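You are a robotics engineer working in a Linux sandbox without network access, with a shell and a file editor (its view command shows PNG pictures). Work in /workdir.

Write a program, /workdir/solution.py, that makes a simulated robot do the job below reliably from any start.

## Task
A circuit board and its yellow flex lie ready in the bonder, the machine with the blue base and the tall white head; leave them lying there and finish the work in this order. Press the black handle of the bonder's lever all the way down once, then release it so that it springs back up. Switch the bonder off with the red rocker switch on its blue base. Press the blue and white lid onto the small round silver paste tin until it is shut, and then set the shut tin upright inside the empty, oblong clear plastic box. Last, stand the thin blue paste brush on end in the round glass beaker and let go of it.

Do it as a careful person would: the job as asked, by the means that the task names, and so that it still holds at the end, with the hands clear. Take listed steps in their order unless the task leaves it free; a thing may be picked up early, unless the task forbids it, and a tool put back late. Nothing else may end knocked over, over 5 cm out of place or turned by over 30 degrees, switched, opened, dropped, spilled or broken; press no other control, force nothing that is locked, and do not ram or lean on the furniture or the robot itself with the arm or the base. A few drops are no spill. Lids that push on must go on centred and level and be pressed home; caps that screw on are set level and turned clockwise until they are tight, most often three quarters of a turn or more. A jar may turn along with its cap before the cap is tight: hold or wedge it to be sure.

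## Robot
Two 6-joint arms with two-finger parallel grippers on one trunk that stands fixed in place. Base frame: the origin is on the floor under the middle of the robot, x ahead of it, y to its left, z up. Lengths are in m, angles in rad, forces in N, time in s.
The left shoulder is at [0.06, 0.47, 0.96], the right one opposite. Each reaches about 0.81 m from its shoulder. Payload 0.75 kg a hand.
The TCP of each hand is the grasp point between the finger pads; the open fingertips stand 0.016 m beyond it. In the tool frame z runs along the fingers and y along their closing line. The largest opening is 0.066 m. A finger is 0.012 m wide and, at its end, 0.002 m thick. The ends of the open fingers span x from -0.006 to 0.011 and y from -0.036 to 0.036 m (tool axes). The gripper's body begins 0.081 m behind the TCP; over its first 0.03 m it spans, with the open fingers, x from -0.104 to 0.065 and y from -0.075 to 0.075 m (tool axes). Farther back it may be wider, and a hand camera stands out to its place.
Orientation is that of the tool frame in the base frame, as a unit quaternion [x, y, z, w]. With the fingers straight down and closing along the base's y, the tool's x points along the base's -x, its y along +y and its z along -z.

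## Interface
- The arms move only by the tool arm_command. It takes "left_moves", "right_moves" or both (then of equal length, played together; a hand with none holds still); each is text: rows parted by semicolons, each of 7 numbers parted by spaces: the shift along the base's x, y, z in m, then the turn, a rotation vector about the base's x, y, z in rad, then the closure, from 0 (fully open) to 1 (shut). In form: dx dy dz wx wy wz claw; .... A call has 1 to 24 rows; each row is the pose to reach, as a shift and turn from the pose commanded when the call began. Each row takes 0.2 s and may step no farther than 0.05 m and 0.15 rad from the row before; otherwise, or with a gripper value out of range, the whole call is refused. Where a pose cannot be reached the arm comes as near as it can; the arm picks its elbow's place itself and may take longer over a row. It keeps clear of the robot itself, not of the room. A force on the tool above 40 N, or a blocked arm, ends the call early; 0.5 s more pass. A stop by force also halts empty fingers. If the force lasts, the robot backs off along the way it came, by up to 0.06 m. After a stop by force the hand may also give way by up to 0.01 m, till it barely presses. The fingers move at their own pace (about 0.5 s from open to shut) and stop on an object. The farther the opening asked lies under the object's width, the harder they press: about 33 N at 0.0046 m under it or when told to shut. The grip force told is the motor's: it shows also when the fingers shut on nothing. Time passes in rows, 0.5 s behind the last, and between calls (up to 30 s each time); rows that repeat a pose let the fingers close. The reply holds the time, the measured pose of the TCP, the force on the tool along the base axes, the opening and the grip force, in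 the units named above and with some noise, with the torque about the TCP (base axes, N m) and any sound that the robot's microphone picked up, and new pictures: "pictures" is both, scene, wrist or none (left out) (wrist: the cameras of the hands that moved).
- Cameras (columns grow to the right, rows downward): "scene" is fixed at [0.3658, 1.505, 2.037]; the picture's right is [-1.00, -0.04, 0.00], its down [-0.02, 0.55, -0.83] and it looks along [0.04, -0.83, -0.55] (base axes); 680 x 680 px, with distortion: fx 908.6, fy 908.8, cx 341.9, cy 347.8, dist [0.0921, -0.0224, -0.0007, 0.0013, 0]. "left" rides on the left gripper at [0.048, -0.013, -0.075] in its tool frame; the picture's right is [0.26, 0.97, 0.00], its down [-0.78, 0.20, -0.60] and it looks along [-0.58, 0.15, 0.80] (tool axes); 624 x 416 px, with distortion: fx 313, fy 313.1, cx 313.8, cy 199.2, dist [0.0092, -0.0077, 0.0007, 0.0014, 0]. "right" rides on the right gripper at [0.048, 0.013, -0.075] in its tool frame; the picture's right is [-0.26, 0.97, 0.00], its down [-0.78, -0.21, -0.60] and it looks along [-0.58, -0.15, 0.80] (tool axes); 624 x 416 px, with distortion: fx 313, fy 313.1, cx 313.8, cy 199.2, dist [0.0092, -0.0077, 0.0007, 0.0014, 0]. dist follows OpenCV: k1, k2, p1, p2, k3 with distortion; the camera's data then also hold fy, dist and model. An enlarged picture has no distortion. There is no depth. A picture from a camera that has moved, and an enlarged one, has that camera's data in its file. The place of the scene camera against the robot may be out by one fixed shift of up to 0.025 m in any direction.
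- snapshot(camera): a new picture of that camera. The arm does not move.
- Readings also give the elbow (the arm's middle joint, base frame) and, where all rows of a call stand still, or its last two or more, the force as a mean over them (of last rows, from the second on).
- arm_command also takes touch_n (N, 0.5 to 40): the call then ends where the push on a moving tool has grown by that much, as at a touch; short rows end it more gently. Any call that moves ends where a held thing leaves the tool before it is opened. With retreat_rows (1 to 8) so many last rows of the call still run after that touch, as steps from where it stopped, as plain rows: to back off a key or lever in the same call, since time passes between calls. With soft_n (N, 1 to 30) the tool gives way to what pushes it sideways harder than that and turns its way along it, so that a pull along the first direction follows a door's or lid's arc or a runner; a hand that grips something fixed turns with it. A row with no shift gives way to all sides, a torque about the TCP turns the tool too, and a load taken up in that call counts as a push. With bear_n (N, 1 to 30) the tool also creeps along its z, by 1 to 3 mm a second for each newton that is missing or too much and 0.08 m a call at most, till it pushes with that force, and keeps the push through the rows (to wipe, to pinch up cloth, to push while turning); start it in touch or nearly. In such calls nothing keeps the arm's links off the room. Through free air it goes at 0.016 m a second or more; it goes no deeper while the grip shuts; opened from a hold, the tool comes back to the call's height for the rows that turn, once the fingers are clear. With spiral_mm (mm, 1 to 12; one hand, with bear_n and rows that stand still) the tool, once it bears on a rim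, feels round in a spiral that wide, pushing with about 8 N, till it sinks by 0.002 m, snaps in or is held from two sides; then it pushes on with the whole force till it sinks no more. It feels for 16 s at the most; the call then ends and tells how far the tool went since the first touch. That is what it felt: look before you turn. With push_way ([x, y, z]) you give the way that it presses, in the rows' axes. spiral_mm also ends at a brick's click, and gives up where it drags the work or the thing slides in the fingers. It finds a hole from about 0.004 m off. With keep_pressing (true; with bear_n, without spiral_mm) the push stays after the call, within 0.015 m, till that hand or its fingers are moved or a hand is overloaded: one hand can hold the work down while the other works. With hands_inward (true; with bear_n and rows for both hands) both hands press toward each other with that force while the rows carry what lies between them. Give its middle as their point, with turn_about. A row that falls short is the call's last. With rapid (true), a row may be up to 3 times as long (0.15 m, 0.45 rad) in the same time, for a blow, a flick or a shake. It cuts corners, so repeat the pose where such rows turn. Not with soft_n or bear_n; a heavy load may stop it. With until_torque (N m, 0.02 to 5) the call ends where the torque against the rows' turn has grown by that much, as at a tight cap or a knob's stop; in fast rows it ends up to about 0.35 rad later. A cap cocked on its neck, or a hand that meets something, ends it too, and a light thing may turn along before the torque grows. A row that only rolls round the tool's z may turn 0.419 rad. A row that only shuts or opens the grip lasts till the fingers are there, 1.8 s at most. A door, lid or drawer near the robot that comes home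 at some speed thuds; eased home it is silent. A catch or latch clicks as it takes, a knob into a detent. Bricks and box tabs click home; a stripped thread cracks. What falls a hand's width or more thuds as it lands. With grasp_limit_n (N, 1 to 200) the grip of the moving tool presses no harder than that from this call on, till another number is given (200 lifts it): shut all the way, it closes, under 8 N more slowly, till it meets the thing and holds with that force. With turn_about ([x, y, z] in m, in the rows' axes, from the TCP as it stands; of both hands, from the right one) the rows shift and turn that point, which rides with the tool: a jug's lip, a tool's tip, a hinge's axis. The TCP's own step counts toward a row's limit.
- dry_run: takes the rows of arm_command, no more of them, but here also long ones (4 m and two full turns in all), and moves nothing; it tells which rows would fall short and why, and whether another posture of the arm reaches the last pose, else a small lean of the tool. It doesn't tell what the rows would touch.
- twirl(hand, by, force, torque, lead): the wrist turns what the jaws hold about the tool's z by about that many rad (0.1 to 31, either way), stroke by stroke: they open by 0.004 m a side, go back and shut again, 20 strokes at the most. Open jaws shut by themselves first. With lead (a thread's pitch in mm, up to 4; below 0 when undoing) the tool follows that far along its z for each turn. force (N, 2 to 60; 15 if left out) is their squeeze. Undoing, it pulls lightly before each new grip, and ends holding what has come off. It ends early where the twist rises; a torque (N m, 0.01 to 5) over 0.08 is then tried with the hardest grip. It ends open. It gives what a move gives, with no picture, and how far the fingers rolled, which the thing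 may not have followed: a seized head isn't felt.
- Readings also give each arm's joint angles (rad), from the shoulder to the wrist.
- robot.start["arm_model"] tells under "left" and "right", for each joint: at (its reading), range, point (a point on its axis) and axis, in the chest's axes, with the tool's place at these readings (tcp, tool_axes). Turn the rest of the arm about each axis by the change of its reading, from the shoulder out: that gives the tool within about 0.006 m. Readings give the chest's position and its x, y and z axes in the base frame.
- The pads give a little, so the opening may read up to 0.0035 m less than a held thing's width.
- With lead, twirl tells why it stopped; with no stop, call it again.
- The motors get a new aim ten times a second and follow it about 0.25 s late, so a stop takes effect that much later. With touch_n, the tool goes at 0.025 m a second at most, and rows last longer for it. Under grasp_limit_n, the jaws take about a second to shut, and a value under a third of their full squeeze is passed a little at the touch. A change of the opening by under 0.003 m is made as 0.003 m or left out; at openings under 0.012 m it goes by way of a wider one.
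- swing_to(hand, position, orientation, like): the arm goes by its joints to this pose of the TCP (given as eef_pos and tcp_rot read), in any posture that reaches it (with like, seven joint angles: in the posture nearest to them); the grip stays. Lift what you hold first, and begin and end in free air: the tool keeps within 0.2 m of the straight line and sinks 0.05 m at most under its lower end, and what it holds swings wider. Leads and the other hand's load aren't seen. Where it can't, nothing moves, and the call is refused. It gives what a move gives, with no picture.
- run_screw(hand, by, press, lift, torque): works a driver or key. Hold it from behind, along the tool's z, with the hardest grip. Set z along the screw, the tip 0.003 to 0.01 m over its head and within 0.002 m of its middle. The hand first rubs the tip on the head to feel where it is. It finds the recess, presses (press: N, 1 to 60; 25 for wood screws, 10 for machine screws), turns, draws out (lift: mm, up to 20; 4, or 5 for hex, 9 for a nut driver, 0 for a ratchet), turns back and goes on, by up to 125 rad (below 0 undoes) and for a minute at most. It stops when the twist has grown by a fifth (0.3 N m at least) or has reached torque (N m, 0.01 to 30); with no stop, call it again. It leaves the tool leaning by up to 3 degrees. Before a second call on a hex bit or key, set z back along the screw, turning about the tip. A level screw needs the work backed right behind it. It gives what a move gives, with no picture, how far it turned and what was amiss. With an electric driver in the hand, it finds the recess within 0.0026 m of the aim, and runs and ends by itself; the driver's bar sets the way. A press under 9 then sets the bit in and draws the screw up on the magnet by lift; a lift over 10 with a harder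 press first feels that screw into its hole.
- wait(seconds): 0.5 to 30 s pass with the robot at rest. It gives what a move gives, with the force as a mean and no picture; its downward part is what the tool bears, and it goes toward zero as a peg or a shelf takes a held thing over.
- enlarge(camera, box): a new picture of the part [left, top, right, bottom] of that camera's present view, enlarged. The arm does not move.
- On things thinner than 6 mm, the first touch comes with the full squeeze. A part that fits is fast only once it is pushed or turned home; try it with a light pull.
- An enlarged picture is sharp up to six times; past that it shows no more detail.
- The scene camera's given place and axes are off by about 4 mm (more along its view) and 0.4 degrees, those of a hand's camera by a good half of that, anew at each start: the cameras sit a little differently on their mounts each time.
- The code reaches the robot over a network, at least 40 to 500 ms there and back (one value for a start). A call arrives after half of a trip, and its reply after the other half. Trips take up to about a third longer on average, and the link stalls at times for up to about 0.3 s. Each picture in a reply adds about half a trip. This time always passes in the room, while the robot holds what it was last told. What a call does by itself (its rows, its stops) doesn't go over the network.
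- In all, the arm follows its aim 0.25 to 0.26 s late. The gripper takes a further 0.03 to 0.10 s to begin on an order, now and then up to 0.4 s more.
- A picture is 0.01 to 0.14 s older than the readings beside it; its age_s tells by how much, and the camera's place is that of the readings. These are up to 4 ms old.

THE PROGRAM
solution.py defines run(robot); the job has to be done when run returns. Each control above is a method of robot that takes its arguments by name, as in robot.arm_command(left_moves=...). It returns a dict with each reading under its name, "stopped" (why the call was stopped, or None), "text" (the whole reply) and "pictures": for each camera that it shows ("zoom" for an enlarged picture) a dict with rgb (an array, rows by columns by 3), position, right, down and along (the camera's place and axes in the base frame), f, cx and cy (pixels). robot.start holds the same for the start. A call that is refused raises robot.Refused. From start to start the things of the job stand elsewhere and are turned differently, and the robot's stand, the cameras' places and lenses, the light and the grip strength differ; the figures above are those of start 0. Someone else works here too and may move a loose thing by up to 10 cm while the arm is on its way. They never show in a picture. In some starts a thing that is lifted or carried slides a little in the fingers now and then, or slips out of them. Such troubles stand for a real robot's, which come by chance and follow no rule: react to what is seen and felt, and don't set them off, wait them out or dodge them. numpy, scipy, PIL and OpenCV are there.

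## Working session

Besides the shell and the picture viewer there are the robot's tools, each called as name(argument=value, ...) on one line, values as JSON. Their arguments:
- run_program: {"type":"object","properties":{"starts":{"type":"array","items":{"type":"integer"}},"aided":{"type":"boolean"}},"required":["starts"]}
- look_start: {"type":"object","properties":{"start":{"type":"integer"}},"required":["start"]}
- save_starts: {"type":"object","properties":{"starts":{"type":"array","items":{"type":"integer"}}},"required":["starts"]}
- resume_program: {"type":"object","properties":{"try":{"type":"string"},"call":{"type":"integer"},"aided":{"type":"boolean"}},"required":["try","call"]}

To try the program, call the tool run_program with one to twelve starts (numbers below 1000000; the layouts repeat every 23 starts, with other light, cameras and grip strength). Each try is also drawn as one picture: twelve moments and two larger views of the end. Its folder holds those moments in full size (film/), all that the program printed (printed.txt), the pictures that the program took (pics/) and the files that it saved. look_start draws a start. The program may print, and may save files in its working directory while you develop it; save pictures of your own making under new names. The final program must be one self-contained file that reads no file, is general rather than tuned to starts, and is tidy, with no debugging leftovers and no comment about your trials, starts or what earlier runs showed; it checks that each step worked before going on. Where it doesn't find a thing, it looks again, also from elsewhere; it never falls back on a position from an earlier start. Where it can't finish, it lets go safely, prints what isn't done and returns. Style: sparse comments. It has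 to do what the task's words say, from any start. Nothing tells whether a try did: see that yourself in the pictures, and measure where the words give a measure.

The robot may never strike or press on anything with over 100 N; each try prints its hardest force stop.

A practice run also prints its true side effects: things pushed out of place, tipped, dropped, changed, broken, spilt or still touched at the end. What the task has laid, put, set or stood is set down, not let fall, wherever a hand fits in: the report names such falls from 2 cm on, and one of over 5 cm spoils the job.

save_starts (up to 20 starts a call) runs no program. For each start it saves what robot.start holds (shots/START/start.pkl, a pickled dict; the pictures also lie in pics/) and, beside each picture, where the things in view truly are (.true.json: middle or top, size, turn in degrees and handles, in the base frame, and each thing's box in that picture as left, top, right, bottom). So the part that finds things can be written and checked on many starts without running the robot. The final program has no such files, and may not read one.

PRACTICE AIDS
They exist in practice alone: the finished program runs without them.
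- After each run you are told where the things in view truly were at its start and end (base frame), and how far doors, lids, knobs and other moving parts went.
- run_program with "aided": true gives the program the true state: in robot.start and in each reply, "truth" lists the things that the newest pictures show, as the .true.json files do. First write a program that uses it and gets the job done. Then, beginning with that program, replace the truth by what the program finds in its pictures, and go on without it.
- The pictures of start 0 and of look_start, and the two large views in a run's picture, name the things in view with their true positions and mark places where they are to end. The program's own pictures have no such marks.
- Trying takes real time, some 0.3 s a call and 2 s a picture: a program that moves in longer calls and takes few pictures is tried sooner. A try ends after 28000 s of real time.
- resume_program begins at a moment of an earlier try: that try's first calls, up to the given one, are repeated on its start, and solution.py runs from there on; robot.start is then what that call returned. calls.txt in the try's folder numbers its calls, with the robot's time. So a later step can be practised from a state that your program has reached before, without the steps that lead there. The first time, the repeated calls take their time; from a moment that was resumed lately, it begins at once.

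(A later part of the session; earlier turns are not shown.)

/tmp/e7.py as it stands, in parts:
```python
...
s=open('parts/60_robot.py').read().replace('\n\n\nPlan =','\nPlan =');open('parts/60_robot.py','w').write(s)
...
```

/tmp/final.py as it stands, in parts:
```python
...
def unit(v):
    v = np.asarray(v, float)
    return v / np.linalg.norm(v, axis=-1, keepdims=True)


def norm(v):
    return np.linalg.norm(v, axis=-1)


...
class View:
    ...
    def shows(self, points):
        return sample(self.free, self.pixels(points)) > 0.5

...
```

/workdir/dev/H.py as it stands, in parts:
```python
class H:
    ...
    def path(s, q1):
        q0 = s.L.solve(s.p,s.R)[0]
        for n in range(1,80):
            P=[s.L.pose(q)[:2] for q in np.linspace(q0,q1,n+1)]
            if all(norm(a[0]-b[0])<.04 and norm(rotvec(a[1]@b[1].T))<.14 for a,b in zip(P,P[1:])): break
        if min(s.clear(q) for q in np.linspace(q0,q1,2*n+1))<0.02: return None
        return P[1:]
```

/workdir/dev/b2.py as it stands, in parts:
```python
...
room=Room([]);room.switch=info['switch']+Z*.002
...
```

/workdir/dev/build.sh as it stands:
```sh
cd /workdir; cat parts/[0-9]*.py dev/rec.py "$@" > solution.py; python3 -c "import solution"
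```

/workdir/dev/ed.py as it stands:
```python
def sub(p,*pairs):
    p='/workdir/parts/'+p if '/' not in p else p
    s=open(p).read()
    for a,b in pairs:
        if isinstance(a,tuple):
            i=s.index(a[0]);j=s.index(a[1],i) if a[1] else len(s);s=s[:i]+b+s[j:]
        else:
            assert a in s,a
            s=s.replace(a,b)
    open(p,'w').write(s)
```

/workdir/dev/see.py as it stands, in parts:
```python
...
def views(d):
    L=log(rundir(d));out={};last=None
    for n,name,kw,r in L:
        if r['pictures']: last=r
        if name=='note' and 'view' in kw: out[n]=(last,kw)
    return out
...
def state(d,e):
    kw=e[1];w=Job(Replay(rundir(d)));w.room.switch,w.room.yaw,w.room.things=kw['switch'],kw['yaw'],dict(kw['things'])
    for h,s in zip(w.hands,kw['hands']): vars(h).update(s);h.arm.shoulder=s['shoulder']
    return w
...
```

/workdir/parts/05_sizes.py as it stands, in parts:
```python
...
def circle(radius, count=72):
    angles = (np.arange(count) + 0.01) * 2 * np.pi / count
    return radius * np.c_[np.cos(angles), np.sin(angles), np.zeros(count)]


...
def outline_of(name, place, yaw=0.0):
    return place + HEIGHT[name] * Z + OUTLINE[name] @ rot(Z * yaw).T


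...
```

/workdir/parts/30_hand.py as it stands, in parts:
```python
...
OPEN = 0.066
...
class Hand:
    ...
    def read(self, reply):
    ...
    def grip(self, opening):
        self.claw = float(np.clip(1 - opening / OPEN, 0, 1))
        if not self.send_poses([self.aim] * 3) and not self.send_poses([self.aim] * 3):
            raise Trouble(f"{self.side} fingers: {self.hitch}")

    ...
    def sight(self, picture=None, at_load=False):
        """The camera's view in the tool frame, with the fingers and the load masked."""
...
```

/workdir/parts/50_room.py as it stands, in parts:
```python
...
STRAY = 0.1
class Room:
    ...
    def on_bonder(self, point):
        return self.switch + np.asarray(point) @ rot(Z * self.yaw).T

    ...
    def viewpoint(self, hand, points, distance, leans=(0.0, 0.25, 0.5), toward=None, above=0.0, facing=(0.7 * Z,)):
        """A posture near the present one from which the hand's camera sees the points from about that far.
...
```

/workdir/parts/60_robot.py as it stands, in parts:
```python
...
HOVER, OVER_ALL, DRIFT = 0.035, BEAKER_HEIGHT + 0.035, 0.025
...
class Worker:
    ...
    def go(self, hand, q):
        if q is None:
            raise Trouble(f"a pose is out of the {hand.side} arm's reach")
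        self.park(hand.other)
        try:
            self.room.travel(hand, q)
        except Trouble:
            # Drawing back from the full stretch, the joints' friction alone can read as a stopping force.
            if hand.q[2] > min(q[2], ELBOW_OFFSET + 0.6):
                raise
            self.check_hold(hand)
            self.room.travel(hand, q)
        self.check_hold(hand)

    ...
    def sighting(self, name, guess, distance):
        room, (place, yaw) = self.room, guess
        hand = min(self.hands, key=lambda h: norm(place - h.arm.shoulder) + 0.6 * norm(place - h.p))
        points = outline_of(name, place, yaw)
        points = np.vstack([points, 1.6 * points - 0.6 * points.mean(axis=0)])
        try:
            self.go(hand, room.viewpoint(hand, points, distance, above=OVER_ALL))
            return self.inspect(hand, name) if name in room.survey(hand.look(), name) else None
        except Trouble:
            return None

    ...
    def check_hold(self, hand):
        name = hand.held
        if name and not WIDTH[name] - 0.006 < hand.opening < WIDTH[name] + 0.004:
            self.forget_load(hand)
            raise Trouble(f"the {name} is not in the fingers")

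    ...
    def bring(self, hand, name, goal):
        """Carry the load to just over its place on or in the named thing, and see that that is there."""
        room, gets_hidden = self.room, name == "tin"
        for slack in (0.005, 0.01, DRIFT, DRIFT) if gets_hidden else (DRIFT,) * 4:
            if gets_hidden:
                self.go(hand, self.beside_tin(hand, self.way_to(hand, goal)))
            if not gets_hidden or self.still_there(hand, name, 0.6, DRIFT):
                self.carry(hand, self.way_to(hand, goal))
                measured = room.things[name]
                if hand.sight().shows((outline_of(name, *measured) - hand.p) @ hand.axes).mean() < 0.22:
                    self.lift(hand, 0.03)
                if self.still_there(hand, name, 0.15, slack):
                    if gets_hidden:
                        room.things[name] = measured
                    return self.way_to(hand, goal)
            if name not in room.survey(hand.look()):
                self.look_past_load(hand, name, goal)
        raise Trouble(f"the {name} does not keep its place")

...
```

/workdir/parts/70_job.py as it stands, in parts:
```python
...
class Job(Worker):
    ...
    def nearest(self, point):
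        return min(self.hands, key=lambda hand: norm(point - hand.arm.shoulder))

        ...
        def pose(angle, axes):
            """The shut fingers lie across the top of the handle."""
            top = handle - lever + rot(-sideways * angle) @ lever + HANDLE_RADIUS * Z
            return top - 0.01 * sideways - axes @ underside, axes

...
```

```bash
cd /workdir && export PYTHONPATH=$PYTHONPATH:dev && cat > dev/t_slips.py <<'E'
import glob,re,os
n=0
for d in sorted(glob.glob('runs/0*')):
    if not os.path.exists(d+'/trace.txt'): continue
    n+=1
    T=open(d+'/trace.txt').read();last=-1
    for m in re.finditer(r'!! \[(\d+)\] Trouble\(.*?(row \d+).*left the tool',T):
        if m[1]==last: continue
        last=m[1];pre=T[:m.start()]
        pk=list(re.finditer(r'\[(\d+)\] pick \w+ ([a-z ]+)',pre))[-1]
        h=re.findall(r'held \(\[([^\]]*)\]',pre[pk.start():])
        c=re.findall(r'\[\d+\] (\w+)',pre)[-3:]
        nx=re.search(r'examine \w+ '+pk[2].strip()+r' [\d.]+\n\s*-> \(\[([^\]]*)\]',T[m.end():])
        print(d[5:],m[1],m[2],pk[2],h[-1:],c,nx and nx[1])
print(n)
import numpy as np
H=[]
for d in sorted(glob.glob('runs/0[23]*')):
    if not os.path.exists(d+'/trace.txt'): continue
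    m=re.search(r'examine \w+ tin 0.600\n.*held \(\[([^\]]*)\]',open(d+'/trace.txt').read())
    if m: H.append(float(m[1].split()[2])-850)
print(np.percentile(H,[0,10,50,90,100]))
E
python3 dev/t_slips.py
```

```text
012_start17 126 row 9 shut tin  ['471.1  75.2 921.1'] ['bring', 'carry', 'travel'] None
016_start231 184 row 6 shut tin  [] ['inspect', 'examine', 'lift'] 465.  134.1 849.6
016_start231 208 row 11 shut tin  ['464.2 134.2 915. '] ['bring', 'carry', 'travel'] 471.2 288.  853.2
019_start250 126 row 9 shut tin  [] ['inspect', 'examine', 'lift'] 458.3 189.7 848.7
032_start23007 152 row 9 shut tin  ['493.2  83.7 906.1'] ['bring', 'carry', 'travel'] 404.8 177.7 849.6
135
[ 33.4   51.5   59.9   93.52 102.7 ]
```

```bash
cd /workdir && for f in runs/01[2-9]*/printed.txt runs/0[23]*/printed.txt; do if grep -q "left the tool\|not in the fingers\|shifted in\|come off" $f; then echo "$(dirname $f | cut -c6-): $(grep -h "left the tool\|not in the fingers\|shifted in\|come off" $f | sed 's/Trouble: //; s/.*stopped in \(row [0-9]*\).*/LEFT \1/; s/ is not in the fingers/-nif/' | tr '\n' ';')"; fi; done; ls -d runs/01[2-9]* runs/0[23]* | wc -l
```

```text
012_start17: LEFT row 9;the shut tin-nif;
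016_start231: LEFT row 6;the shut tin-nif;LEFT row 11;the shut tin-nif;
019_start250: LEFT row 9;the shut tin-nif;
027_start318: the brush-nif;
032_start23003: the brush-nif;the brush-nif;
032_start23007: LEFT row 9;the shut tin-nif;
034_start500028: LEFT row 6;the lid-nif;
034_start500042: LEFT row 6;the shut tin-nif;
140
```

```bash
cd /workdir && export PYTHONPATH=$PYTHONPATH:dev && python3 - <<'E'
from ed import sub
sub('60_robot.py',
('''        points = np.vstack([points, 1.6 * points - 0.6 * points.mean(axis=0)])
        try:
            self.go(hand, room.viewpoint(hand, points, distance, above=OVER_ALL))
''','''        around = 1.6 * points - 0.6 * points.mean(axis=0) if name in room.things else place + circle(STRAY)
        try:
            self.go(hand, room.viewpoint(hand, np.vstack([points, around]), distance, above=OVER_ALL))
            if hand.opening < 0.02 and not hand.held:
                hand.grip(OPEN)
'''),
('''                    if gets_hidden:
                        room.things[name] = measured
''','''                    if gets_hidden and abs(room.things[name][0][2] - measured[0][2]) > 0.003:
                        room.things[name] = measured
'''))
E
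cat > dev/t_vp.py <<'E'
from see import *
rng=np.random.default_rng(0);out=collections.defaultdict(list)
for d in sorted(glob.glob('runs/033*'))[:8]:
    V=views(d);e=next(e for e in V.values() if len(e[1]['things'])==5);w=state(d,e);r=w.room
    for h in w.hands: h.angles=h.home;h.held=None;h.opening=OPEN
    for name,(place,yaw) in list(r.things.items())+[('sweep',(r.on_bonder([-.14,y,-.055]),0)) for y in (0,-.3,-.45,-.75)]:
        hand=w.nearest(place);points=outline_of('lid' if name=='sweep' else name,place,yaw)
        for known in (0,1):
            around=1.6*points-.6*points.mean(0) if known else place+circle(STRAY)
            for dist in (.24,.34):
                try: q=r.viewpoint(hand,np.vstack([points,around]),dist,above=OVER_ALL)
                except Trouble: out[name,known,dist].append([0,0,0,0]);continue
                p,a=hand.arm.pose(q)[:2];s=hand.sight();c=p+a@hand.lens-points.mean(0)
                out[name,known,dist].append([s.shows((points-p)@a).mean(),s.shows((around-p)@a).mean(),norm(c),unit(c)[2]])
for k,v in out.items(): print(k,np.min(v,0),np.mean(v,0))
E
python3 dev/t_vp.py
```

```text
('lid', 0, 0.24) [1.   0.94 0.3  0.79] [1.   0.98 0.33 0.79]
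('lid', 0, 0.34) [1.   1.   0.42 0.7 ] [1.   1.   0.42 0.71]
('lid', 1, 0.24) [1.   1.   0.24 0.71] [1.   1.   0.24 0.71]
('lid', 1, 0.34) [1.   1.   0.34 0.71] [1.   1.   0.34 0.73]
('tin', 0, 0.24) [1.   0.94 0.29 0.79] [1.   0.99 0.37 0.79]
('tin', 0, 0.34) [1.   0.99 0.33 0.78] [1.   1.   0.33 0.78]
('tin', 1, 0.24) [1.   1.   0.24 0.71] [1.   1.   0.24 0.76]
('tin', 1, 0.34) [1.   1.   0.34 0.72] [1.   1.   0.43 0.73]
('box', 0, 0.24) [1.   0.92 0.28 0.75] [1.   0.96 0.3  0.75]
('box', 0, 0.34) [1.   1.   0.32 0.75] [1.   1.   0.32 0.81]
('box', 1, 0.24) [1.   0.88 0.24 0.78] [1.   0.93 0.29 0.81]
('box', 1, 0.34) [1.   0.94 0.34 0.79] [1.   0.97 0.37 0.83]
('beaker', 0, 0.24) [1.   0.94 0.26 0.71] [1.   0.99 0.34 0.74]
('beaker', 0, 0.34) [1.   1.   0.3  0.73] [1.   1.   0.3  0.74]
('beaker', 1, 0.24) [1.   1.   0.24 0.71] [1.   1.   0.24 0.79]
('beaker', 1, 0.34) [1.   1.   0.34 0.71] [1.   1.   0.34 0.77]
('brush', 0, 0.24) [1.   0.96 0.3  0.79] [1.   0.99 0.36 0.79]
('brush', 0, 0.34) [1.   1.   0.34 0.71] [1.   1.   0.37 0.76]
('brush', 1, 0.24) [1.   1.   0.24 0.75] [1.   1.   0.28 0.78]
('brush', 1, 0.34) [1.   1.   0.34 0.72] [1.   1.   0.37 0.75]
('sweep', 0, 0.24) [1.   0.92 0.3  0.78] [1.   0.98 0.34 0.83]
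('sweep', 0, 0.34) [1.   0.96 0.34 0.71] [1.   1.   0.35 0.82]
('sweep', 1, 0.24) [1.   1.   0.24 0.71] [1.   1.   0.24 0.82]
('sweep', 1, 0.34) [1.   0.96 0.34 0.72] [1.   1.   0.37 0.8 ]
```

```bash
cd /workdir && sh dev/build.sh dev/trace.py && python3 -c "import solution" && cp -r parts parts_bak10
```

```text
(no output)
```

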